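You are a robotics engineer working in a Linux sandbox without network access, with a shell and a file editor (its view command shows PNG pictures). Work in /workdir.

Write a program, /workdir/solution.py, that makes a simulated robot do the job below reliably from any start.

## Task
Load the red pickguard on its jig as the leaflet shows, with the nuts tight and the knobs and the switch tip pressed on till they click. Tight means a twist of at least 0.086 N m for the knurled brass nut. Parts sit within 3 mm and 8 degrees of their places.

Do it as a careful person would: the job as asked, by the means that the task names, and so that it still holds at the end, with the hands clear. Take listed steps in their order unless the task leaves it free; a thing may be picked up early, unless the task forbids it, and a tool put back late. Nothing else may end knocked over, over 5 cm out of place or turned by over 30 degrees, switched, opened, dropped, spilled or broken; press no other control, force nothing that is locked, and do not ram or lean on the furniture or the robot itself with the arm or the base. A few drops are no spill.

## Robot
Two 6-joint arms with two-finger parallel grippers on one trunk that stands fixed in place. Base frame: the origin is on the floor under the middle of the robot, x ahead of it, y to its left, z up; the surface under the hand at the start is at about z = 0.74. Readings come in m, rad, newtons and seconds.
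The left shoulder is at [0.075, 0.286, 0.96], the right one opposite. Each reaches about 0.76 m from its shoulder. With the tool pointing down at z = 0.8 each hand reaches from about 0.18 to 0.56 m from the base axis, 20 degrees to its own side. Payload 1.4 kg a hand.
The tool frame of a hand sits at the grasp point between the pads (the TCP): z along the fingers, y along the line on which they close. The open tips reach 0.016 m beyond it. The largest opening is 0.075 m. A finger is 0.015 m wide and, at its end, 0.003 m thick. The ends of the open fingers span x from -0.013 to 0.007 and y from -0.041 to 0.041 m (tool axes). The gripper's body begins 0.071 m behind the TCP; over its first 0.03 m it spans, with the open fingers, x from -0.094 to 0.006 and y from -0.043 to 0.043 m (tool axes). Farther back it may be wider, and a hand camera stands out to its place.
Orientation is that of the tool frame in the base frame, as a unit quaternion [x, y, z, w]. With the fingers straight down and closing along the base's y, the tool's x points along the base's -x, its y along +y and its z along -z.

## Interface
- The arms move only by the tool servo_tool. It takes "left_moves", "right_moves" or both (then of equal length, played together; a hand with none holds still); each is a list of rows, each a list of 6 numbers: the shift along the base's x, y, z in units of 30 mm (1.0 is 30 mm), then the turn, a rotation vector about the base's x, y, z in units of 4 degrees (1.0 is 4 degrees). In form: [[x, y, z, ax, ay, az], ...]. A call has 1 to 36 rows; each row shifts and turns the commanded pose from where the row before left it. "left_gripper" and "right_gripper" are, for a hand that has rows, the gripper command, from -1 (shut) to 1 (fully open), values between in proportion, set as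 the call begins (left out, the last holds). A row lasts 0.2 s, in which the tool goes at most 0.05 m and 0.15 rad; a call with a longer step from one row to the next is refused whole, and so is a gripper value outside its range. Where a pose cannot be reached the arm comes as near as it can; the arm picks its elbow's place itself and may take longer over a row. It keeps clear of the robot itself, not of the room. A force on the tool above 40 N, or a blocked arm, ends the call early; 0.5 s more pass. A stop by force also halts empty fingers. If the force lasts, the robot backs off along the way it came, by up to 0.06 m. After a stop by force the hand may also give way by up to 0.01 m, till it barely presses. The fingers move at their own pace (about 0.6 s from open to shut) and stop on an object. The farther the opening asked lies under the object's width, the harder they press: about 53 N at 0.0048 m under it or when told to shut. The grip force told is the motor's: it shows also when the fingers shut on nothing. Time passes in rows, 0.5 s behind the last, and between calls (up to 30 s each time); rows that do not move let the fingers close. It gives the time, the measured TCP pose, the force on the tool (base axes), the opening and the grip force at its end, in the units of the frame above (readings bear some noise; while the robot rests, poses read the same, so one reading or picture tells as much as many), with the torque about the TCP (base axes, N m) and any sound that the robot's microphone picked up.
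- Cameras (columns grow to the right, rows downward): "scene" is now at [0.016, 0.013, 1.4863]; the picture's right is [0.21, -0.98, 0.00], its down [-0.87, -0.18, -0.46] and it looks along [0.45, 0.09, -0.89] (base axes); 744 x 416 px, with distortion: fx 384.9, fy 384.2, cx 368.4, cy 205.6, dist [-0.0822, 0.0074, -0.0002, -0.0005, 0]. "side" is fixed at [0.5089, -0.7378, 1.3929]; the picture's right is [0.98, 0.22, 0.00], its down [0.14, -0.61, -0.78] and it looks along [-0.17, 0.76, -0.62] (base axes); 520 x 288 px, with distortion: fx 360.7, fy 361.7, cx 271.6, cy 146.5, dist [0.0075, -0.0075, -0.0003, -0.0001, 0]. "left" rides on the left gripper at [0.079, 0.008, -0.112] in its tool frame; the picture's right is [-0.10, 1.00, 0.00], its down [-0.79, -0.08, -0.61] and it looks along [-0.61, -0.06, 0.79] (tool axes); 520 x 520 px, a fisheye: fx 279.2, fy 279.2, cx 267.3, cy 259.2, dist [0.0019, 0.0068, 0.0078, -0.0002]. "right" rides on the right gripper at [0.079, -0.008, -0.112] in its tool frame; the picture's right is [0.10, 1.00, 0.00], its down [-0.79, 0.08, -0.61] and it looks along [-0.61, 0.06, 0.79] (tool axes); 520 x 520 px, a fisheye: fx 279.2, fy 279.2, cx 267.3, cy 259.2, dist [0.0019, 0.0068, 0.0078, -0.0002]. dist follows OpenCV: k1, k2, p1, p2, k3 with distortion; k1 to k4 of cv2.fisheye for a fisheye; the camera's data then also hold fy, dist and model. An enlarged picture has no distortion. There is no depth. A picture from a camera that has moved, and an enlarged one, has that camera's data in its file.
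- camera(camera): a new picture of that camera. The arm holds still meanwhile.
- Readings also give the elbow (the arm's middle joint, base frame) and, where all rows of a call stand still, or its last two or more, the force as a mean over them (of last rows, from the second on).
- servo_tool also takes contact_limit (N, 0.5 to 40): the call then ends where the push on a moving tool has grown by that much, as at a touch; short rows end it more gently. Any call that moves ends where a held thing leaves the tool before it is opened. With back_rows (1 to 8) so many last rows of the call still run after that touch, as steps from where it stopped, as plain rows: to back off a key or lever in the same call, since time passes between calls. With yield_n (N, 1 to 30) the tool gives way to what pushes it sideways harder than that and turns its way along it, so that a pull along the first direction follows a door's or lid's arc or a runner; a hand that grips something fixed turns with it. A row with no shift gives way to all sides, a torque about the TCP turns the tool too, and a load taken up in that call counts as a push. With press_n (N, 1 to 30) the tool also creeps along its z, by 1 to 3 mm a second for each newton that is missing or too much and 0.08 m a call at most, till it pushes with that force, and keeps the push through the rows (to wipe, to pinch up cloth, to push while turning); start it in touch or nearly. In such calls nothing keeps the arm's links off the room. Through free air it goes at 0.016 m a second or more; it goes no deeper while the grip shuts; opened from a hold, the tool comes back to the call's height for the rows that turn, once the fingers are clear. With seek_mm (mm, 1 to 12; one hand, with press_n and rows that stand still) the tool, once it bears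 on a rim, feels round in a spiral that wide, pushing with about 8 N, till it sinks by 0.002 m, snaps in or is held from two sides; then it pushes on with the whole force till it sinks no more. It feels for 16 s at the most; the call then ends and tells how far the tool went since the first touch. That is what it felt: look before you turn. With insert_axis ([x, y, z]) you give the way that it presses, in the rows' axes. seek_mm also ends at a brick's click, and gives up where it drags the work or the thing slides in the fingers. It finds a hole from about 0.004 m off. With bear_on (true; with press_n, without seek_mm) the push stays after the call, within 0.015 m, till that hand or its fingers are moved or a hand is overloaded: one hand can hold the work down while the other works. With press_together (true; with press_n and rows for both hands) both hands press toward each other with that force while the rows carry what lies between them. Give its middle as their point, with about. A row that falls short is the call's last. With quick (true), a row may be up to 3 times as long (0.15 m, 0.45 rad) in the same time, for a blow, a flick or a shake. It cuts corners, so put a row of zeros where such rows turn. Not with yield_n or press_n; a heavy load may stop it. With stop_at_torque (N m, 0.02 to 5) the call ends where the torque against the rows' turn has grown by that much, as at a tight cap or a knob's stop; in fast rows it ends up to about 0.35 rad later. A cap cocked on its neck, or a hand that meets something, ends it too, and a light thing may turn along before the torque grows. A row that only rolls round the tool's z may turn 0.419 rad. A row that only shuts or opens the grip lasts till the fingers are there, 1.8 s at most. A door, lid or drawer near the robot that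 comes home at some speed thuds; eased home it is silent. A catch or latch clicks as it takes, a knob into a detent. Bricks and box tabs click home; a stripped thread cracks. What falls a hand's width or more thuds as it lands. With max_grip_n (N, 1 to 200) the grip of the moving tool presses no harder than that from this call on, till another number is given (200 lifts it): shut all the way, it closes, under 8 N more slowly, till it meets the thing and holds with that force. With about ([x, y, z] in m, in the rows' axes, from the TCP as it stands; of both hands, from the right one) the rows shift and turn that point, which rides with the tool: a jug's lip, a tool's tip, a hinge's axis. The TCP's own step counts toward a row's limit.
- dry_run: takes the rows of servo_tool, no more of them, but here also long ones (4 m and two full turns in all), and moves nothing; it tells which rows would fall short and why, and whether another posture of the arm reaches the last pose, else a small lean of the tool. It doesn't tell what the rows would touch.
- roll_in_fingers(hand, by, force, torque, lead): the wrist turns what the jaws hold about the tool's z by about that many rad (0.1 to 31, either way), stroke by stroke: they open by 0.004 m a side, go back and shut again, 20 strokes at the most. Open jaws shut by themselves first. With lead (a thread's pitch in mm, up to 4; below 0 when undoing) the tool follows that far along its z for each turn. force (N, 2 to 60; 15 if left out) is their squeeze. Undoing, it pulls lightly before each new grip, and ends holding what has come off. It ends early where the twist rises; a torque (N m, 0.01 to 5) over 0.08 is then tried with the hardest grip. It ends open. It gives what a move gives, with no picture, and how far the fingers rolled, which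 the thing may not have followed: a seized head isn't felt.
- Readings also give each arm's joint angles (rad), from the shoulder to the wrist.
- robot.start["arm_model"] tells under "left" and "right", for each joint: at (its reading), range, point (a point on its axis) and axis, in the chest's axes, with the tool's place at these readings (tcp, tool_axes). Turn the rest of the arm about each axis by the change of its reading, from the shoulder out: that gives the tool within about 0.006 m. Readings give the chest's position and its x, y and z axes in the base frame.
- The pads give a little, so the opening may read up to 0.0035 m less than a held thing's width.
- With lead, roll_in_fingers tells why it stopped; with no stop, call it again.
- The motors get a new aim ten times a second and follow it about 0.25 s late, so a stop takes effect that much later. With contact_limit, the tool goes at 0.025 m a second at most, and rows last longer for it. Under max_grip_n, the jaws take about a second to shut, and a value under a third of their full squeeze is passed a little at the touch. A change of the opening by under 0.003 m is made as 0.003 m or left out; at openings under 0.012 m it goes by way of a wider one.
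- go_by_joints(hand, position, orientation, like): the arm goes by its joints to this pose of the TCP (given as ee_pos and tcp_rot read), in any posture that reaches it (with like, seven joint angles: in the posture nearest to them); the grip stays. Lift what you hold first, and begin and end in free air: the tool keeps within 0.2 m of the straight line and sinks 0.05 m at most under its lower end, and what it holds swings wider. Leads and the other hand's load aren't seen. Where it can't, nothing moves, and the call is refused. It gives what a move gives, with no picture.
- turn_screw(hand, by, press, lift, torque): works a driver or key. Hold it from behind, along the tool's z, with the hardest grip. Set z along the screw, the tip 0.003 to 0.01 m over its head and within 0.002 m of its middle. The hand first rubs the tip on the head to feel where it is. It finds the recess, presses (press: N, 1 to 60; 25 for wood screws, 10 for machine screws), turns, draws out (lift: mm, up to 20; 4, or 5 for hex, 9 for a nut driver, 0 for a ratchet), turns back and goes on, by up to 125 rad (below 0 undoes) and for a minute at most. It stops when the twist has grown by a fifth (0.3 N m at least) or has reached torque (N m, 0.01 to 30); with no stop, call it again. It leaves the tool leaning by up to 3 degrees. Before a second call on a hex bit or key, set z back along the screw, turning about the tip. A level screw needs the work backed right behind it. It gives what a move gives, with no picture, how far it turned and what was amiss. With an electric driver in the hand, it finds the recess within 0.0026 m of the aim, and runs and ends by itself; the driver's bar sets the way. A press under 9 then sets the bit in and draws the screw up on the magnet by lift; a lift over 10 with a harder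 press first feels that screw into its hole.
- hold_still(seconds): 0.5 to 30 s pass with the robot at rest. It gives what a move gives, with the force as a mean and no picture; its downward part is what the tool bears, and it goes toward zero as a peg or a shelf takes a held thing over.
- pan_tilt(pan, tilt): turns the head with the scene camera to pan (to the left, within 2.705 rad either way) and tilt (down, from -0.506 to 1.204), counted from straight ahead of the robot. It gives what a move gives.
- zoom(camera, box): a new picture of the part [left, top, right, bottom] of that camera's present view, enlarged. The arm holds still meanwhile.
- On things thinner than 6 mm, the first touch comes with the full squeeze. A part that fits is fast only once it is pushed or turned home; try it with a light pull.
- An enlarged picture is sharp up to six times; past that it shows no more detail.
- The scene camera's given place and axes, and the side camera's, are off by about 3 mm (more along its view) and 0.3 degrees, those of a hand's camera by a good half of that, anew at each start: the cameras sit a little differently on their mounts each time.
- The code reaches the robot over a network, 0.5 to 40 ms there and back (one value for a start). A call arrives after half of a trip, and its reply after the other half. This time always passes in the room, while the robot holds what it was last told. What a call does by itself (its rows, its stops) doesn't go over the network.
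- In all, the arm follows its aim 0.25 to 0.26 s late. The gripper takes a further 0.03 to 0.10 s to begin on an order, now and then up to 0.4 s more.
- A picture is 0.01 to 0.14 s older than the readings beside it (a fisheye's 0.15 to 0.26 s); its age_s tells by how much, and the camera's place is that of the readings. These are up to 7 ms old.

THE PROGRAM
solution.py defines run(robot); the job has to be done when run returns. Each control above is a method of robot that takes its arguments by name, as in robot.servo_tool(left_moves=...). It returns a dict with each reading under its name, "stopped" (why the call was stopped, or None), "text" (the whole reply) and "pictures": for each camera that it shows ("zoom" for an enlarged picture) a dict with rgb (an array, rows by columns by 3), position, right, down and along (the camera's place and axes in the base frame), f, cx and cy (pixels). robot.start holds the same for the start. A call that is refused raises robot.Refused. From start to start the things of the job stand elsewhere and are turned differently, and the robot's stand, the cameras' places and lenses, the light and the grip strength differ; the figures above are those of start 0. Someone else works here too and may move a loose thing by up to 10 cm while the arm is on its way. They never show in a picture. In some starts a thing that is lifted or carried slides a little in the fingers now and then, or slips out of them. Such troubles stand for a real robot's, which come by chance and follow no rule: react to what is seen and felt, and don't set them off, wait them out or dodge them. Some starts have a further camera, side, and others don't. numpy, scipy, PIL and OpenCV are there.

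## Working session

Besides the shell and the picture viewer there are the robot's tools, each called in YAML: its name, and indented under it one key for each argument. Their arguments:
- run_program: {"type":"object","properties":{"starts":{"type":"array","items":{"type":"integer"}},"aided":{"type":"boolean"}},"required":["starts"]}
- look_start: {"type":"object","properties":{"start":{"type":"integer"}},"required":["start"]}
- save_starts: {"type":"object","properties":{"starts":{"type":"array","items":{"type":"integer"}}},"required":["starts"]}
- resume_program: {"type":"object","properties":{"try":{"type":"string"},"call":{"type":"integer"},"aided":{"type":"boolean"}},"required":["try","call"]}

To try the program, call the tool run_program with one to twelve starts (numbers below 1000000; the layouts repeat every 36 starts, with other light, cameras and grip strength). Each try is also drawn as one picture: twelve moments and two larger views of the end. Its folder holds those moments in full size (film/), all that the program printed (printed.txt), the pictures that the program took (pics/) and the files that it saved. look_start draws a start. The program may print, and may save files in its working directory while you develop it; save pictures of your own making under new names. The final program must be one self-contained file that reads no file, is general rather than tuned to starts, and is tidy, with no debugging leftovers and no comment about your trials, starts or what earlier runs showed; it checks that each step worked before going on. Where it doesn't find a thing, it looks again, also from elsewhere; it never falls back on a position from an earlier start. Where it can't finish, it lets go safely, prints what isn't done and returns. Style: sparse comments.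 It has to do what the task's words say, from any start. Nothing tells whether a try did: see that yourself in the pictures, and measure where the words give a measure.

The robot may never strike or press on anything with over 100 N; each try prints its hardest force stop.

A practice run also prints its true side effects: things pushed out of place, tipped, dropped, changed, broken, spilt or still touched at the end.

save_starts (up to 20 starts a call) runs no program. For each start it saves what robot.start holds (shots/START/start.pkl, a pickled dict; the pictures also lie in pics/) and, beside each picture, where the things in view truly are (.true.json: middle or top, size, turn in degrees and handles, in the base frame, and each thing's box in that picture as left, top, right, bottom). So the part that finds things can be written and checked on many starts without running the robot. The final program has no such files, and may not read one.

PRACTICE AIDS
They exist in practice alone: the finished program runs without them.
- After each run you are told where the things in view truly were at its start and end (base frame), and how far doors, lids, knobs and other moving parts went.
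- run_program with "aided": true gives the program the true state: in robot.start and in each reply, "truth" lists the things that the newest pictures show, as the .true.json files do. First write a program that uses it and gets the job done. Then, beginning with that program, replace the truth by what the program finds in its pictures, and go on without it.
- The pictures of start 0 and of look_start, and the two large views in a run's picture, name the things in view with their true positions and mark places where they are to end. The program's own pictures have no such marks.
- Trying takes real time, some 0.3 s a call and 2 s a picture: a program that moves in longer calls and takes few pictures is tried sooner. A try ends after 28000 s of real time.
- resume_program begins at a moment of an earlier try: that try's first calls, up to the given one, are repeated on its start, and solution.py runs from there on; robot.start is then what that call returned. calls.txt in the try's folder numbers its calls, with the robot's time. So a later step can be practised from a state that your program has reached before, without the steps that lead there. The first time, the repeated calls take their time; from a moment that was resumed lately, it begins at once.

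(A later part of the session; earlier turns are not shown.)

```bash
cd /workdir/dev; cat p7_plan.py
```

```text
CELL = 0.001
MAP_LOW, MAP_SIZE = np.array([0.0, -0.75]), (1000, 1600)
SLAB_LOW, SLAB_HIGH = np.array([-0.3, -0.435, 0.798]), np.array([0.163, 0.435, 0.863])
HAND_FAR = np.linalg.norm(HAND[:, [0, 2]] - [2, 16], axis=1) * MM
LEANS = np.radians([-40, -30, -22, -12, 0, 12, 22, 32, 42, 50, 55, 59])
HOVER = 0.028


def map_cells(xy):
    return np.round((np.asarray(xy)[..., :2] - MAP_LOW) / CELL).astype(np.int32)


class Relief:
    """The heights of all that stands on the table, and copies of them that are widened by some mm."""

    def __init__(self, ground, things):
        self.heights = ground.copy()
        for thing in things:
            for solid in thing.shape.solids:
                corners = apply(thing.pose, solid.corners)
                cells = map_cells(corners)
                low = np.clip(cells.min(0), 0, MAP_SIZE)
                patch = self.heights[low[0]:cells[:, 0].max() + 1, low[1]:cells[:, 1].max() + 1]
                if patch.size:
                    mask = cv2.fillConvexPoly(np.zeros(patch.shape, np.uint8), cv2.convexHull((cells - low)[:, ::-1].astype(np.int32)), 1)
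                    patch[mask > 0] = np.maximum(patch[mask > 0], corners[:, 2].max())
        self.widened = {}

    def height(self, pts, spread):
        if spread not in self.widened:
            self.widened[spread] = cv2.dilate(self.heights, cv2.getStructuringElement(cv2.MORPH_ELLIPSE, (2 * spread + 1,) * 2))
        cells = np.clip(map_cells(pts), 0, np.array(MAP_SIZE) - 1)
        return self.widened[spread][cells[..., 0], cells[..., 1]]

    def room(self, tools, opening, spread=2):
        """How far each of these hands could sink before it comes too near to anything."""
        pts = hand_in(tools, opening)
        near = HAND_FAR < 0.045
        gaps = [pts[:, part, 2] - self.height(pts[:, part], s) - 0.05 * np.maximum(HAND_FAR[part] - 0.012, 0)
                for part, s in ((near, spread), (~near, spread + 6))]
        return np.minimum(gaps[0].min(1), gaps[1].min(1))


def hand_in(tools, opening):
    pts = np.einsum("nij,pj->npi", tools[:, :3, :3], HAND[:, :3] * MM) + tools[:, None, :3, 3]
    return pts + (np.reshape(opening, (-1, 1)) * HAND[:, 3])[..., None] * tools[:, None, :3, 1]


def body_gap(arm, tools, opening):
    """Distance from the robot's own platform, shoulder and upper arm, by the worse of the true pose and the read one."""
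    def from_line(pts, a, b):
        along = np.clip(((pts - a) * (b - a)).sum(-1) / ((b - a) ** 2).sum(-1), 0, 1)
        return np.linalg.norm(pts - a - along[..., None] * (b - a), axis=-1)

    def gaps_of(poses, q, openings):
        pts, root = hand_in(poses, openings), ARM_ROOT[arm.side]
        outside = np.maximum(SLAB_LOW - pts, pts - SLAB_HIGH)
        slab = np.linalg.norm(np.maximum(outside, 0), axis=-1) + np.minimum(outside.max(-1), 0)
        ahead = np.c_[np.cos(q[:, 0]), np.sin(q[:, 0]), np.zeros(len(q))][:, None]
        shoulder, lean = root + 0.02 * ahead, q[:, 1, None, None]
        elbow = shoulder + UPPER * (np.sin(lean) * ahead + np.cos(lean) * [0, 0, 1])
        limbs = np.minimum(from_line(pts, root - [0, 0, 0.1], root - [0, 0, 0.04]) - 0.052, from_line(pts, shoulder, elbow) - 0.046)
        return np.minimum(slab, limbs).min(1)

    opening, gaps = np.broadcast_to(opening, len(tools)), np.full(len(tools), 0.1)
    q, near = np.nan_to_num(arm.rough_joints(tools)), np.flatnonzero(tools[:, 0, 3] < 0.38)
    gaps[near] = gaps_of(tools[near], q[near], opening[near])
    near = np.flatnonzero((gaps > 0) & (gaps < 0.035))
    if len(near):
        gaps[near] = np.minimum(gaps[near], gaps_of(np.array([fk(arm.side, row) for row in q[near]]), q[near], opening[near]))
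    return gaps


HOME = np.array([0, 0.2, 1.55, 1.2, 0, 0])
PARKED = {"left": np.array([1.9, 0.2, 1.55, 1.39, 0, 0]), "right": np.array([-1.9, 0.2, 1.55, 1.39, 0, 0])}


def finger_pose(point, direction, lean):
    """The tool's pose with its lowest corner at point's height and the fingertips' middle over point."""
    R = rot_y(-lean) @ DOWN
    side = np.c_[FINGER_SIDE[:, 0], np.zeros(len(FINGER_SIDE)), FINGER_SIDE[:, 1]] @ R.T
    rim = np.vstack([np.linspace(side[i - 1], side[i], 60) for i in range(3)])
    tip = rim[rim[:, 2] < rim[:, 2].min() + 3.5]
    turn = rot_z(direction - PI / 2)
    return pose(point - turn @ [(tip[:, 0].min() + tip[:, 0].max()) / 2, 0, tip[:, 2].min()] * MM, turn @ R)


Grasps = namedtuple("Grasps", "poses widths costs")


def grasps_of(kind, awkward):
    """Tool poses in the axes of a part."""
    rows = []
    for grip in kind.grips:
        for direction, place, lean in product(np.radians(grip.directions), grip.places, LEANS):
            cost = grip.cost + 0.01 * norm(np.subtract(place, grip.places[0])) + 0.6 * (lean - 0.1) ** 2
            far_out = not -0.53 < lean < 0.88
            if awkward or (grip.cost < 1 and not far_out):
                # Leaning back, the heels of the pads would catch a pot's body.
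                heel = 7 * max(-np.sin(lean), 0) * (kind is POT)
                rows.append((finger_pose(np.r_[place, grip.tips + heel] * MM, direction, lean), grip.width * MM, cost + 0.7 * far_out))
    return Grasps(*map(np.array, zip(*rows)))


def gape(width):
    return np.minimum(width + np.minimum(0.005 + width / 2, 0.014), FULL_OPENING)


def stretch(q):
    """How near the elbow is to straight, where small moves come out badly."""
    return np.maximum(1.0 - q[..., 2], 0)


def ease(arm, tools, openings, relief, rise=HOVER):
    """The cost of bringing the hand down to each of these poses; infinite where it can't be done."""
    shape = tools.shape[:-2]
    tools, opening = tools.reshape(-1, 4, 4), np.broadcast_to(openings, shape).ravel()
    above = pose((0, 0, rise)) @ tools
    q = arm.rough_joints(tools)
    margin = np.minimum(joint_margin(q), joint_margin(arm.rough_joints(above)))
    cost = np.full(len(tools), np.inf)
    for chunk in np.array_split(np.flatnonzero(margin > 0.035), 1 + len(tools) // 4000):
        chunk = chunk[relief.room(tools[chunk], opening[chunk]) > -0.0005]
        gap = np.minimum(body_gap(arm, tools[chunk], opening[chunk]), body_gap(arm, above[chunk], opening[chunk])) - arm.wary
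        tight = relief.room(tools[chunk], opening[chunk], 6) < -0.0005
        cost[chunk] = (np.where(gap > 0.005, 0, np.inf) + 40 * np.maximum(0.02 - gap, 0) + 0.6 * tight
                       + 5 * np.maximum(0.2 - margin[chunk], 0) + 2 * stretch(q[chunk]))
    return cost.reshape(shape)


Leg = namedtuple("Leg", "arm grasp width cost goal final")


def plan_legs(arms, grasps, start, goals, spots, relief, last=None, depth=3):
    """The cheapest first carry on the way from start to one of the goals, by way of spots on the table.

    last(arm, grasps) gives an extra cost for each goal and grasp of the final carry."""
    def costs(poses):
        return np.array([ease(arm, poses[:, None] @ grasps.poses, gape(grasps.widths), relief) for arm in arms])

    at_start = costs(start[None])[:, 0]
    if not np.isfinite(at_start).any():
        return None
    useful = np.isfinite(at_start).any(0) | (grasps.costs < 1.2)
    at_start, grasps = at_start[:, useful], Grasps(*(column[useful] for column in grasps))
    at_goal = costs(goals) + (np.array([last(arm, grasps) for arm in arms]) if last else 0)
    finish = at_goal.min(1) + grasps.costs + grasps.costs ** 2
    direct = at_start + finish
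    a, g = np.unravel_index(direct.argmin(), direct.shape)
    best = (direct[a, g], Leg(arms[a], *(column[g] for column in grasps), goals[at_goal[a, :, g].argmin()], True))
    if best[0] > 1.0 and len(spots):
        at_spot = costs(spots) + 0.5 * grasps.costs
        remaining = (at_spot + finish[:, None]).min((0, 2))
        for _ in range(depth - 2):
            onward = (at_spot + remaining[:, None]).min(1)
            remaining = np.minimum(remaining, 1.2 + (at_spot + onward[:, None]).min((0, 2)))
        total = 1.2 + at_start[:, None] + at_spot + remaining[:, None]
        a, s, g = np.unravel_index(total.argmin(), total.shape)
        if total[a, s, g] < best[0]:
            best = (total[a, s, g], Leg(arms[a], *(column[g] for column in grasps), spots[s], False))
    return best[1] if np.isfinite(best[0]) else None


def random_tools(n, most_lean):
    tools = np.tile(np.eye(4), (n, 1, 1))
    angles = np.random.default_rng(1).uniform([-PI, 0, -PI], [PI, most_lean, PI], (n, 3))
    tools[:, :3, :3] = Rotation.from_euler("ZYZ", angles).as_matrix() @ DOWN
    return tools


def slides(arms, thing, relief, edge):
    """The shifts that keep a part on the bench and clear of the rest, each with the cost of grasping it there."""
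    T, grasps = thing.pose, grasps_of(thing.kind, False)
    outline, lengths = apply(T, thing.shape.edges[::3, :3]), np.arange(0, 0.09, 0.005)
    for way in raised(ring(1, 24), 0):
        crowd = (np.abs(relief.height(outline + lengths[:, None, None] * way, 3) - relief.height(T[:3, 3], 0)) > 0.002).mean(1)
        inside = T[0, 3] + lengths * way[0] > min(edge + 0.05, T[0, 3]) - 0.001
        free = np.cumprod(inside & (crowd <= np.minimum.accumulate(crowd) + 0.02)).sum()
        for length in lengths[4:free:3]:
            end = shifted(T, length * way)
            tools = np.array([turned(end, a, end[:3, 3]) for a in (-0.3, 0, 0.3)])[:, None] @ grasps.poses
            grasping = np.min([ease(arm, tools, gape(grasps.widths), relief) + grasps.costs for arm in arms], (0, 2))
            far = min(norm((end[:3, 3] - ARM_ROOT[arm.side])[:2]) for arm in arms)
            yield np.minimum(grasping, 3).mean() + 8 * max(far - 0.56, 0) + 3 * length, length * way


def hooks(arm, thing, own, way):
    """Poses of the shut hand, sunk in behind a part; how deep each catches it, and how far off its middle."""
    tools, rng = random_tools(60000, 1.3), np.random.default_rng(3)
    corners, side = apply(thing.pose, thing.shape.corners), np.cross([0, 0, 1], way)
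    aside = rng.uniform(-0.4, 0.4, len(tools)) * np.ptp(corners @ side)
    behind = rng.uniform(-0.6, 1, len(tools)) * (np.ptp(corners @ way) / 2 + 0.016)
    tools[:, :3, 3] = thing.centre() + np.outer(aside, side) - np.outer(behind, way) - tools[:, :3, :3] @ FINGERTIP
    keep = np.flatnonzero(joint_margin(arm.rough_joints(tools)) > 0)[:5000]
    tools, aside = tools[keep], aside[keep]
    tools[:, 2, 3] -= np.minimum(own.room(tools, 0, 1), own.room(pose(0.002 * way) @ tools, 0, 1)) - 0.0005
    depth = -own.room(pose(0.012 * way) @ tools, 0, 1)
    return tools[depth > 0.001], depth[depth > 0.001], np.abs(aside[depth > 0.001])


def plan_slide(arms, thing, relief, edge):
    """The arm, the pose in which its shut fingers catch behind a part, how deep, and the shift that brings it within reach."""
    own, options = Relief(np.full_like(relief.heights, apply(thing.pose, thing.shape.corners)[:, 2].min()), [thing]), []
    for rank, (cost, shift) in enumerate(sorted(slides(arms, thing, relief, edge), key=lambda option: option[0])[:40]):
        if options and rank > 7:
            break
        for arm in arms:
            tools, depth, aside = hooks(arm, thing, own, unit(shift))
            along_way = np.array([pose(s * shift) for s in (0, 0.5, 1.1)])[:, None] @ tools
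            costs = cost + ease(arm, along_way, 0.0, relief).max(0) + 0.004 / depth + 50 * aside + tools[:, 2, 2]
            if np.isfinite(costs).any():
                options.append((costs.min(), arm, tools[costs.argmin()], depth[costs.argmin()], shift))
    if not options:
        raise Failed("the %s is out of reach" % thing.name)
    return min(options, key=lambda option: option[0])[1:]


def longest_stroke(arms, axis, opening, relief, near, failures):
    """The arm, first pose and angle of the longest clockwise turn of the fingertips about a point."""
    angles, options, rng = np.arange(0, -4 * PI, -0.07), [], np.random.default_rng(failures)
    for lean in np.radians([0, 12, 22, 32, 42]):
        first = finger_pose(axis, 0.0, lean)
        tools = np.array([turned(first, a, axis) for a in angles])
        for arm in arms:
            q = arm.rough_joints(tools)
            free = np.isfinite(ease(arm, tools, opening, relief, 0.006)) & (joint_margin(q) > 0.07)
            for start, end in np.flatnonzero(np.diff(np.r_[0, free, 0])).reshape(-1, 2):
                merit = 0.4 * (arm is near) - 1.5 * lean + rng.uniform(0, 0.5 * failures) - angles[end - 1]
                options += [(merit + angles[i] - 10 * stretch(q[i]), arm, tools[i], angles[i] - angles[end - 1]) for i in range(start, end - 12)]
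    if not options:
        raise Failed("no hand can turn the nut")
    return max(options, key=lambda option: option[0])[1:]


def route(arm, goal, relief, opening, load=None):
    """Joint values from where the arm is to goal, over whatever stands between; load is points in the tool's axes."""
    def lifted(q, rise, pulls=(0.0, 0.3, -0.5, 0.8)):
        T = arm.tool(q)
        inward, least = unit(np.r_[ARM_ROOT[arm.side][:2] - T[:2, 3], 0]), min(gap(q, q), 0.012) - 0.001
        for aside in [inward * pull for pull in pulls] + [[0.6, 0, 0], [1.2, 0, 0]]:
            raised_q = arm.rough_joints(shifted(T, rise * np.add(aside, [0, 0, 1]))) - arm.rough_joints(T) + q
            if joint_margin(raised_q) > 0.02 and gap(q, raised_q) > least:
                return raised_q
        return q

    def passed(a, b):
        return np.array([arm.tool(a + (b - a) * s) for s in np.linspace(0, 1, int(np.abs(b - a).max() / 0.025) + 2)])

    def gap(a, b):
        return body_gap(arm, passed(a, b), opening).min()

    def spare(a, b):
        tools = passed(a, b)
        near_end = np.linalg.norm(tools[:, None, :2, 3] - ends, axis=-1).min(1) < 0.012
        room = 2 * body_gap(arm, tools, opening).min()
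        for part, spread in ((tools[near_end], 1), (tools[~near_end], 8)):
            room = min(room, relief.room(part, opening, spread).min(initial=1))
            if load is not None:
                pts = np.einsum("nij,pj->npi", part[:, :3, :3], load) + part[:, None, :3, 3]
                room = min(room, (pts[..., 2] - relief.height(pts, spread)).min(initial=1))
        return room

    def ways():
        for rise in (0, 0.012, 0.025, 0.045, 0.07, 0.1, 0.14):
            yield [lifted(arm.q, rise), lifted(goal, rise)]
        for rise, pulls in ((0.025, (0, 0.3, -0.5)), (0.07, (0, 0.3, -0.5)), (0.14, (0, 0.3, -0.5)), (0.05, (1.5, 0)), (0.1, (1, 0))):
            a, b = lifted(arm.q, rise, pulls), lifted(goal, rise, pulls)
            middle = np.r_[(a[0] + b[0]) / 2, HOME[1:4] + [0.15, 0, -0.2], (a[4:] + b[4:]) / 2]
            yield from ([a, b], [a, middle, b], [a, np.r_[a[0], middle[1:4], a[4:]], np.r_[b[0], middle[1:4], b[4:]], b])

    ends, best = np.array([arm.tool()[:2, 3], arm.tool(goal)[:2, 3]]), (-np.inf, None)
    given = min(spare(arm.q, arm.q), spare(goal, goal))
    for way in ways():
        room = min(spare(a, b) for a, b in zip(way, way[1:]))
        if room > best[0] + 0.001 and min(spare(arm.q, way[0]), spare(way[-1], goal)) > min(given, 0.004) - 0.002:
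            best = (room, way)
        if best[0] > 0.012:
            break
    if best[0] < 0:
        raise Failed("there is no clear way for the %s arm" % arm.side)
    stops = [arm.q] + best[1] + [goal]
    return [q for a, b in zip(stops, stops[1:]) if np.abs(b - a).max() > 1e-4
            for q in eased(a, b, arm.side, float(np.clip(gap(a, b), 0.007, 0.035)))] or [goal]
```

```bash
cd /workdir/dev; cat p8_job.py
```

```text
# From the jig's middle: the bench's corners, and where other people's things and the wall stand, with their heights.
BENCH_LOW, BENCH_HIGH = np.array([-0.225, -0.425]), np.array([0.35, 0.4])
NEIGHBOURS = [((-1, 0.41), (1, 2), 0.02), ((0.04, 0.42), (1, 2), 0.09), ((0.16, 0.44), (1, 2), 0.27),
              ((-1, -2), (1, -0.43), 0.06), ((0.1, -2), (1, -0.422), 0.12), ((0.14, -2), (1, -0.58), 0.27),
              ((0.365, -2), (1, 2), 1.0)]

# Each step: kind, where on the jig, and in mm the height of its base when home and where it first touches.
Step = namedtuple("Step", "kind spot seat entry")
STEPS = ([Step(COIL, spot, -8.0, 0.0) for spot in COIL_SPOTS] + [Step(COVER, spot, -5.0, 10.3) for spot in COIL_SPOTS]
         + [Step(POT, spot, -8.0, 0.0) for spot in POT_SPOTS] + [Step(SWITCH, SWITCH_SPOT, -24.0, 0.0)]
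         + [Step(GUARD, (0, 0, 0), 5.0, 28.0)] + [Step(NUT, spot, 13.0, 28.0) for spot in POT_SPOTS]
         + [Step(KNOB, spot, 13.7, 28.0) for spot in POT_SPOTS] + [Step(TIP, SWITCH_SPOT, 13.5, 23.5)])
GUARD_TOP = 0.0073
TIGHT = 0.16


def above(T, height):
    return shifted(T, [0, 0, height])


class Bench:
    """What is known of the things on the bench, and the ways of looking at them."""

    def __init__(self, robot):
        self.robot = robot
        self.arms = [Arm(robot, side) for side in SIDES]
        self.active, self.load, self.hold, self.started, self.way_back = None, None, None, None, []
        self.loose, self.mounted, self.fixtures, self.gone, self.failures = [], [], {}, [], 0

    def things(self):
        return self.mounted + self.loose + list(self.fixtures.values())

    def relief(self, *without):
        return Relief(self.ground, [thing for thing in self.things() if thing not in without and thing is not self.load])

    def missing(self):
        names = [step.kind.name for step in STEPS[len(self.mounted) - 1:]]
        for thing in self.loose:
            names.remove(thing.name)
        return names

    def park(self):
        arm = self.active
        if arm:
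            arm.drift = np.eye(4)
            try:
                path = route(arm, PARKED[arm.side], self.relief(), arm.opening)
            except Failed:
                arm.follow(self.way_back)
                path = route(arm, PARKED[arm.side], self.relief(), arm.opening)
            if not arm.follow(path):
                raise Failed("the %s arm was stopped on its way" % arm.side)
            self.active = None

    def travel(self, arm, T, opening=None):
        if self.active is not arm:
            self.park()
            self.active = arm
        load = apply(self.hold, self.load.shape.corners) if self.load else None
        widest = arm.width if self.load else max(arm.opening, opening or 0)
        path = route(arm, arm.joints(T), self.relief(), widest, load)
        self.way_back = path[::-1] + [arm.q]
        if not arm.follow(path, still=3, **({} if opening is None else arm.grip_options(opening))):
            raise Failed("the %s arm was stopped on its way" % arm.side)

    def scene_view(self, middle=None, zoom=4.0):
        if middle is None:
            view = self.wide = View(self.robot.camera(camera="scene")["pictures"]["scene"])
        else:
            size = np.array([self.wide.w, self.wide.h])
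            middle = np.clip(middle, size / zoom / 2, size - size / zoom / 2)
            frame = np.r_[middle - size / zoom / 2, middle + size / zoom / 2]
            view = View(self.robot.zoom(camera="scene", box=frame.tolist())["pictures"]["zoom"])
        view.T = self.scene_error @ view.T
        return view

    def find_jig(self):
        self.jig, self.scene_error = Thing(JIG, flat_pose(0.45, 0.1, JIG_TOP, 0)), np.eye(4)
        for pan in (0.15, -0.3, 0.6):
            self.robot.pan_tilt(pan=pan, tilt=1.05)
            flat = level_view([self.scene_view()], JIG_TOP, (0.1, -0.5), (0.85, 0.7), 0.0015)
            start = best_shift(flat, [turned(self.jig.pose, a, self.jig.centre()) for a in np.arange(-5, 6) * 0.03],
                               lambda *_: JIG.shape.edges, 0.35, 2)[1]
            views = [self.scene_view(self.wide.project(apply(start, [dx, 0, 0])), 4.4) for dx in (-0.08, 0.08)]
            fit = fit_pose(views, lambda *_: JIG.shape.edges, start, start, [0.01] * 3 + [0.008, 0.008, 0.03], (16, 12, 8, 5, 3, 2.5))
            if fit.support > 0.4:
                break
        else:
            raise Failed("the jig is not in view")
        self.wood = wood_tone(self.wide, Thing(JIG, fit.pose))
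        self.lay_out(flat_pose(*fit.pose[:2, 3], JIG_TOP, yaw_of(fit.pose)))
        self.scene_error = self.jig.pose @ inv(fit.pose)

    def lay_out(self, T):
        self.jig.pose, self.mounted = T, [self.jig]
        self.low, self.high = T[:2, 3] + BENCH_LOW, T[:2, 3] + BENCH_HIGH
        self.ground = np.full(MAP_SIZE, TABLE, np.float32)
        for low, high, height in NEIGHBOURS:
            (x0, y0), (x1, y1) = np.maximum(map_cells(T[:2, 3] + [low, high]), 0)
            self.ground[x0:x1, y0:y1] = TABLE + height

    def bench_views(self):
        """Enlarged pictures from the head that together show the whole bench."""
        wide = self.scene_view()
        grid = np.mgrid[self.low[0]:self.high[0] + 0.04:0.02, self.low[1] - 0.03:self.high[1] + 0.04:0.02].reshape(2, -1).T
        uv = wide.project(raised(grid[grid[:, 0] > SLAB_HIGH[0] + 0.02], TABLE))
        tile, views = np.array([wide.w, wide.h]) / 4 - 14, []
        for row in np.arange(uv[:, 1].min(), uv[:, 1].max(), tile[1]):
            band = uv[(uv[:, 1] > row - 8) & (uv[:, 1] < row + tile[1] + 8), 0]
            views += [self.scene_view(np.array([column, row]) + tile / 2) for column in np.arange(band.min(), band.max(), tile[0])]
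        return views

    def find_large(self, flat, kind, place, turns, reach):
        thing = Thing(kind, self.jig.pose @ pose(place))
        tries = [turned(thing.pose, a, thing.pose[:3, 3]) for a in turns]
        thing.pose = best_shift(flat, tries, lambda view, T: visible_edges(view, thing, T, self.things()), reach, 2)[1]
        fit = fit_thing(flat, thing, self.things(), world_prior(thing.pose, [0.005, 0.005, 0.0005], [0.002, 0.002, 0.05]), (6, 4, 2.5, 2.5))
        thing.pose = fit.pose
        return thing, fit.support

    def survey(self):
        """Finds all that is not on the jig anew, with the head's camera."""
        self.park()
        views, known = self.bench_views(), self.loose
        self.loose = [self.started] if self.started else []
        flat = level_view(views, TABLE, self.low - 0.03, self.high + 0.05, 0.001)
        for name in ("leaflet", "bar"):
            self.fixtures.pop(name, None)
        if GUARD.name in self.missing():
            guard, support = self.find_large(flat, GUARD, (0, 0.15, -0.0085), np.arange(-20, 21) * 0.03, 0.3)
            if support > 0.4:
                self.loose.append(guard)
                self.fixtures["stand"] = Thing(STAND, guard.pose)
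        self.fixtures["leaflet"] = self.find_large(flat, LEAFLET, (0.18, 0, -0.03), np.arange(-8, 9) * 0.02, 0.16)[0]
        bar, support = self.find_large(flat, BAR, (-0.12, -0.24, -0.03), np.arange(0, PI, 0.04), 0.15)
        if support > 0.3:
            self.fixtures["bar"] = bar
        self.search(views, self.low, self.high, self.wood)
        self.loose = [thing for thing in self.loose if thing.kind is GUARD or not thing.near(self.gone, 0.005)]
        for thing in known:
            twin = next((other for other in self.loose if other.name == thing.name and thing.near([other], 0.004)), None)
            if twin and thing.kind is NUT_UPSIDE_DOWN:
                twin.become(thing.kind, thing.pose)
            out_of_sight = thing.seat is not None or self.hidden(apply(thing.pose, thing.shape.corners)).mean() > 0.2
            if out_of_sight and thing.name in self.missing() and not thing.near(self.loose, 0.015):
                self.loose.append(thing)
        for thing in self.loose if known else ():
            thing.unsure = not thing.near([old for old in known if old.kind is thing.kind and not old.unsure], 0.004)

    def hidden(self, pts):
        """Which points the head can't see."""
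        eye = self.wide.T[:3, 3]
        return np.any([SLAB.hides(eye, pts)] + [thing.shape.hides(apply(inv(thing.pose), eye), apply(inv(thing.pose), pts))
                                               for thing in [self.jig, *self.fixtures.values()]], 0)

    def search(self, views, low, high, wood):
        for support in [None] + [thing for thing in self.things() if thing.name in TOPS]:
            corners = np.array([low, high]) if support is None else apply(support.pose, support.shape.corners)[:, :2]
            start, end = np.maximum(low, corners.min(0)), np.minimum(high, corners.max(0))
            if self.missing() and (end - start > 0.01).all():
                self.loose += find_parts(views, start, end, self.missing(), self.things(), wood, support)

    def viewpoints(self, arm, points, line):
        """For each point a random tool pose whose camera sees it along line, and which of these poses are safe."""
        tools = random_tools(len(points), 0.9)
        turns, distances = tools[:, :3, :3], np.linspace(0.2, 0.3, len(points))
        tools[:, :3, 3] = points - np.einsum("nij,nj->ni", turns, CAMERA_PLACE + np.outer(distances, line))
        q = arm.rough_joints(tools)
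        keep = np.flatnonzero((joint_margin(q) > 0.12) & (q[:, 2] > 0.9) & (turns[:, 2] @ line < -0.55))
        clear = self.relief().room(tools[keep], FULL_OPENING, 25) > 0.04
        return tools, keep[clear & (body_gap(arm, tools[keep], FULL_OPENING) > 0.03)]

    def go_over(self, point, slant=0.05):
        """Brings a hand's camera over a point, as nearly at this slant as it gets; gives that arm, if there is one."""
        line, options = unit(np.array([-0.26, 0, 0.97])), []
        for arm in self.arms:
            tools, keep = self.viewpoints(arm, np.tile(point, (4000, 1)), line)
            costs = (np.abs(np.arccos(-tools[keep, 2, :3] @ line) - slant)
                     + 0.05 * np.abs(arm.rough_joints(tools[keep])[:, 5]) + 0.15 * (arm is not self.active))
            options += [(cost, arm, T) for cost, T in zip(costs, tools[keep])]
        if options:
            _, arm, T = min(options, key=lambda option: option[0])
            arm.drift = np.eye(4)
            self.travel(arm, T, FULL_OPENING)
            return arm

    def look_round(self, name=None):
        """Looks for missing parts with the hands' cameras where the head can't see; for a named one, everywhere."""
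        relief, patch, places = self.relief(), np.mgrid[-0.05:0.06:0.02, -0.06:0.07:0.02, 0:1].reshape(3, -1).T, []
        for x in np.linspace(self.low[0] + 0.055, self.high[0] - 0.06, 4):
            for y in np.linspace(self.low[1] + 0.07, self.high[1] - 0.07, 6):
                pts = patch + [x, y, TABLE]
                if np.mean(relief.height(pts, 1) < TABLE + 0.05) > 0.3:
                    places.append((np.mean(self.hidden(pts) & (relief.height(pts, 1) < TABLE + 0.002)) < 0.15, y > 0.1, x, y))
        if name and self.gone and self.gone[-1].name == name:
            places.append((False, -1, *self.gone[-1].centre()[:2]))
        for plain, _, x, y in sorted(places):
            enough = any(thing.name == name for thing in self.loose) if name else plain or not self.missing()
            if enough:
                return
            point = np.array([x, y, TABLE])
            if arm := self.go_over(point):
                self.search([arm.picture(point, 0.125)], np.maximum(self.low, point[:2] - 0.1),
                            np.minimum(self.high, point[:2] + 0.1), arm.wood)

    def fit_mounted(self, view, point, shift, turn, reach=0.0, reaches=(18, 12, 8, 5, 3, 2.5)):
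        """Fits the jig with what is on it to a picture; the pose that it gives is that of point."""
        frame = start = pose(point)
        samples = np.vstack([carried(visible_edges(view, thing, thing.pose, self.things()), inv(frame) @ thing.pose)
                             for thing in self.mounted])
        if reach:
            tries = [above(turned(frame, a, point), h) for a in np.arange(-2, 3) * turn / 2 for h in (-0.7 * reach, 0, 0.7 * reach)]
            start = best_shift(view, tries, lambda *_: samples, 2.2 * reach, 4)[1]
        return fit_pose([view], lambda *_: samples, frame if start is None else start, frame, [shift] * 3 + [turn] * 3, reaches)

    def calibrate(self, arm):
        """Looks at the jig from many sides to learn where this arm's hand truly is."""
        points = self.jig.pose[:3, 3] + np.random.default_rng(2).uniform([-0.1, -0.07, 0], [0.06, 0.07, 0], (3000, 3))
        tools, keep = self.viewpoints(arm, points, np.array([-0.48, 0, 0.88]))
        q = arm.rough_joints(tools)
        chosen = [keep[np.abs(q[keep, 4:]).sum(1).argmin()]]
        while len(chosen) < 9:
            gaps = np.linalg.norm((q[keep, None] - q[chosen]) * [3, 1.5, 1, 1, 1, 0.7], axis=-1).min(1)
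            chosen.append(keep[gaps.argmax()])
        sightings, good, woods, here = [], [], [], q[chosen[0]]
        while chosen:
            i = chosen.pop(int(np.abs(q[chosen] - here).max(1).argmin()))
            here = q[i]
            try:
                self.travel(arm, tools[i], FULL_OPENING)
            except Failed:
                continue
            view, sure = arm.picture(points[i], 0.12), len(good) >= 4
            fit = self.fit_mounted(view, points[i], 0.03, 0.03 if sure else 0.11, 0.006 if sure else 0.018)
            if fit.support > 0.45 and fit.count > 80:
                spread = np.linalg.inv(fit.info + np.eye(6)) + np.diag([0.0003] * 3 + [0.0015] * 3) ** 2
                sightings.append((fit.support, view, inv(view.T) @ fit.pose, pose(points[i]), np.linalg.inv(np.linalg.cholesky(spread))))
                good = [seen[1:] for seen in sightings if seen[0] > 0.8 * max(seen[0] for seen in sightings)]
                woods.append(wood_tone(view, self.jig))
                misfit = arm.calibrate(good)
        if len(good) < 5 or misfit > 2.5:
            raise Failed("the %s hand's camera can't make out the jig" % arm.side)
        arm.wood = np.median(woods, 0)

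    def match(self, view, thing, kind, reach, span):
        """The best fit of a kind near where a thing is known to be, turned by up to span."""
        others, step = [other for other in self.things() if other is not thing], min(0.003 / kind.shape.radius, 0.26)
        trial = Thing(kind, thing.pose if kind is thing.kind else flat_pose(*thing.centre()[:2], self.level(thing), yaw_of(thing.pose)))
        turns = np.arange(-int(span / step), int(span / step) + 1) * step if kind is not POT else [0]
        starts = [best_shift(view, [turned(trial.pose, a, trial.centre()) for a in group],
                             lambda view, T: visible_edges(view, trial, T, others), reach)
                  for group in np.array_split(turns, int(np.ceil(len(turns) / max(3, len(turns) / 8))))]
        starts = [trial.pose] + [T for _, T in sorted(starts, key=lambda pair: -pair[0])[:3] if T is not None]
        fit = max((fit_thing(view, trial, others, world_prior(T, [0.005, 0.005, 0.0015], [0.008, 0.008, 0.1]), (10, 7, 5, 3, 2.5), T)
                   for T in starts), key=lambda fit: fit.support)
        if kind is POT:
            trial.pose = by_its_board(view, Thing(POT, fit.pose), others, PI)
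            return fit_thing(view, trial, others, world_prior(trial.pose, [0.001] * 3, [0.008, 0.008, 0.02]), (4, 3, 2.5))
        return fit

    def level(self, thing):
        return apply(thing.pose, thing.shape.corners)[:, 2].min()

    def see_loose(self, arm, thing, reach=0.014):
        """Looks at a thing under the hand and corrects its pose."""
        view = arm.picture(thing.centre(), thing.shape.radius + reach + 0.006)
        fit = self.match(view, thing, thing.kind, reach, 0.1 * (thing.kind.period > 0))
        if fit.support < 0.37:
            self.forget(thing)
        thing.pose = fit.pose

    def inspect(self, thing, reach=0.014):
        """Looks at a thing from above, where it shows best whether it stands or lies, and which way round."""
        thing.unsure = False
        if arm := self.go_over(thing.centre()):
            view = arm.picture(thing.centre(), thing.shape.radius + reach + 0.012)
            kinds = [thing.kind] + [kind for kind in PARTS + FALLEN + OVERTURNED if part_name(kind) == thing.name and kind.shape is not thing.shape]
            fits = [(self.match(view, thing, kind, reach, kind.period / 2), kind) for kind in kinds]
            fair = 0.7 * max(fit.support for fit, _ in fits)
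            fit, kind = max(fits, key=lambda pair: (pair[0].support - fair) * pair[0].count)
            if fit.support < 0.37 or colour_misfit(view, Thing(kind, fit.pose), arm.wood) > 16:
                self.forget(thing)
            thing.become(kind, fit.pose)

    def forget(self, thing):
        self.loose.remove(thing)
        self.gone.append(thing)
        self.started = None if thing is self.started else self.started
        raise Failed("the %s is not where it was" % thing.name)

    def see_held(self, view, wide=False):
        """Corrects where the part lies in the fingers."""
        thing, frame = self.load, view.tool @ pose((0, 0, 0.01))
        if view.width < 0.003:
            raise Failed("the %s has slipped out" % thing.name)
        inner = inv(frame) @ view.tool @ self.hold

        def edges(view, T):
            return carried(visible_edges(view, thing, T @ inner, self.things()), inner)

        fit = fit_pose([view], edges, frame, frame, [0.0007] * 3 + [0.02] * 3, (18, 13, 9, 6, 4, 2.5) if wide else (8, 5, 3, 2.5))
        thing.pose = fit.pose @ inner
        self.hold = inv(view.tool) @ thing.pose
        return fit

    def refit(self, view, thing):
        """Corrects the place and heading of a part that stands on the jig, within the play that it has there."""
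        sigma = world_prior(thing.pose, [0.0005, 0.0005, 0.00005], [0.0005, 0.0005, 0.02])
        fit = fit_thing(view, thing, self.things(), sigma, (6, 4, 3, 2.5))
        if fit.support > 0.4 and fit.count > 50 and norm(fit.pose[:2, 3] - thing.seat[:2, 3]) < 0.0015:
            thing.pose = fit.pose

    def sight(self, arm, point, radius, target=None, wide=False):
        """One picture that ties the hand to the jig, and the held part to the hand."""
        view = arm.picture(point, radius)
        if self.load:
            self.load.pose = view.tool @ self.hold
        fit = self.fit_mounted(view, point, 0.002, 0.004)
        if fit.support < 0.3:
            fit = self.fit_mounted(view, point, 0.004, 0.004, 0.004)
        if fit.support < 0.3:
            raise Failed("the jig can't be made out")
        arm.drift = pose(point) @ inv(fit.pose) @ arm.drift
        arm.place_view(view)
        if self.load:
            self.see_held(view, wide)
        if target:
            self.refit(view, target)
        return view
```

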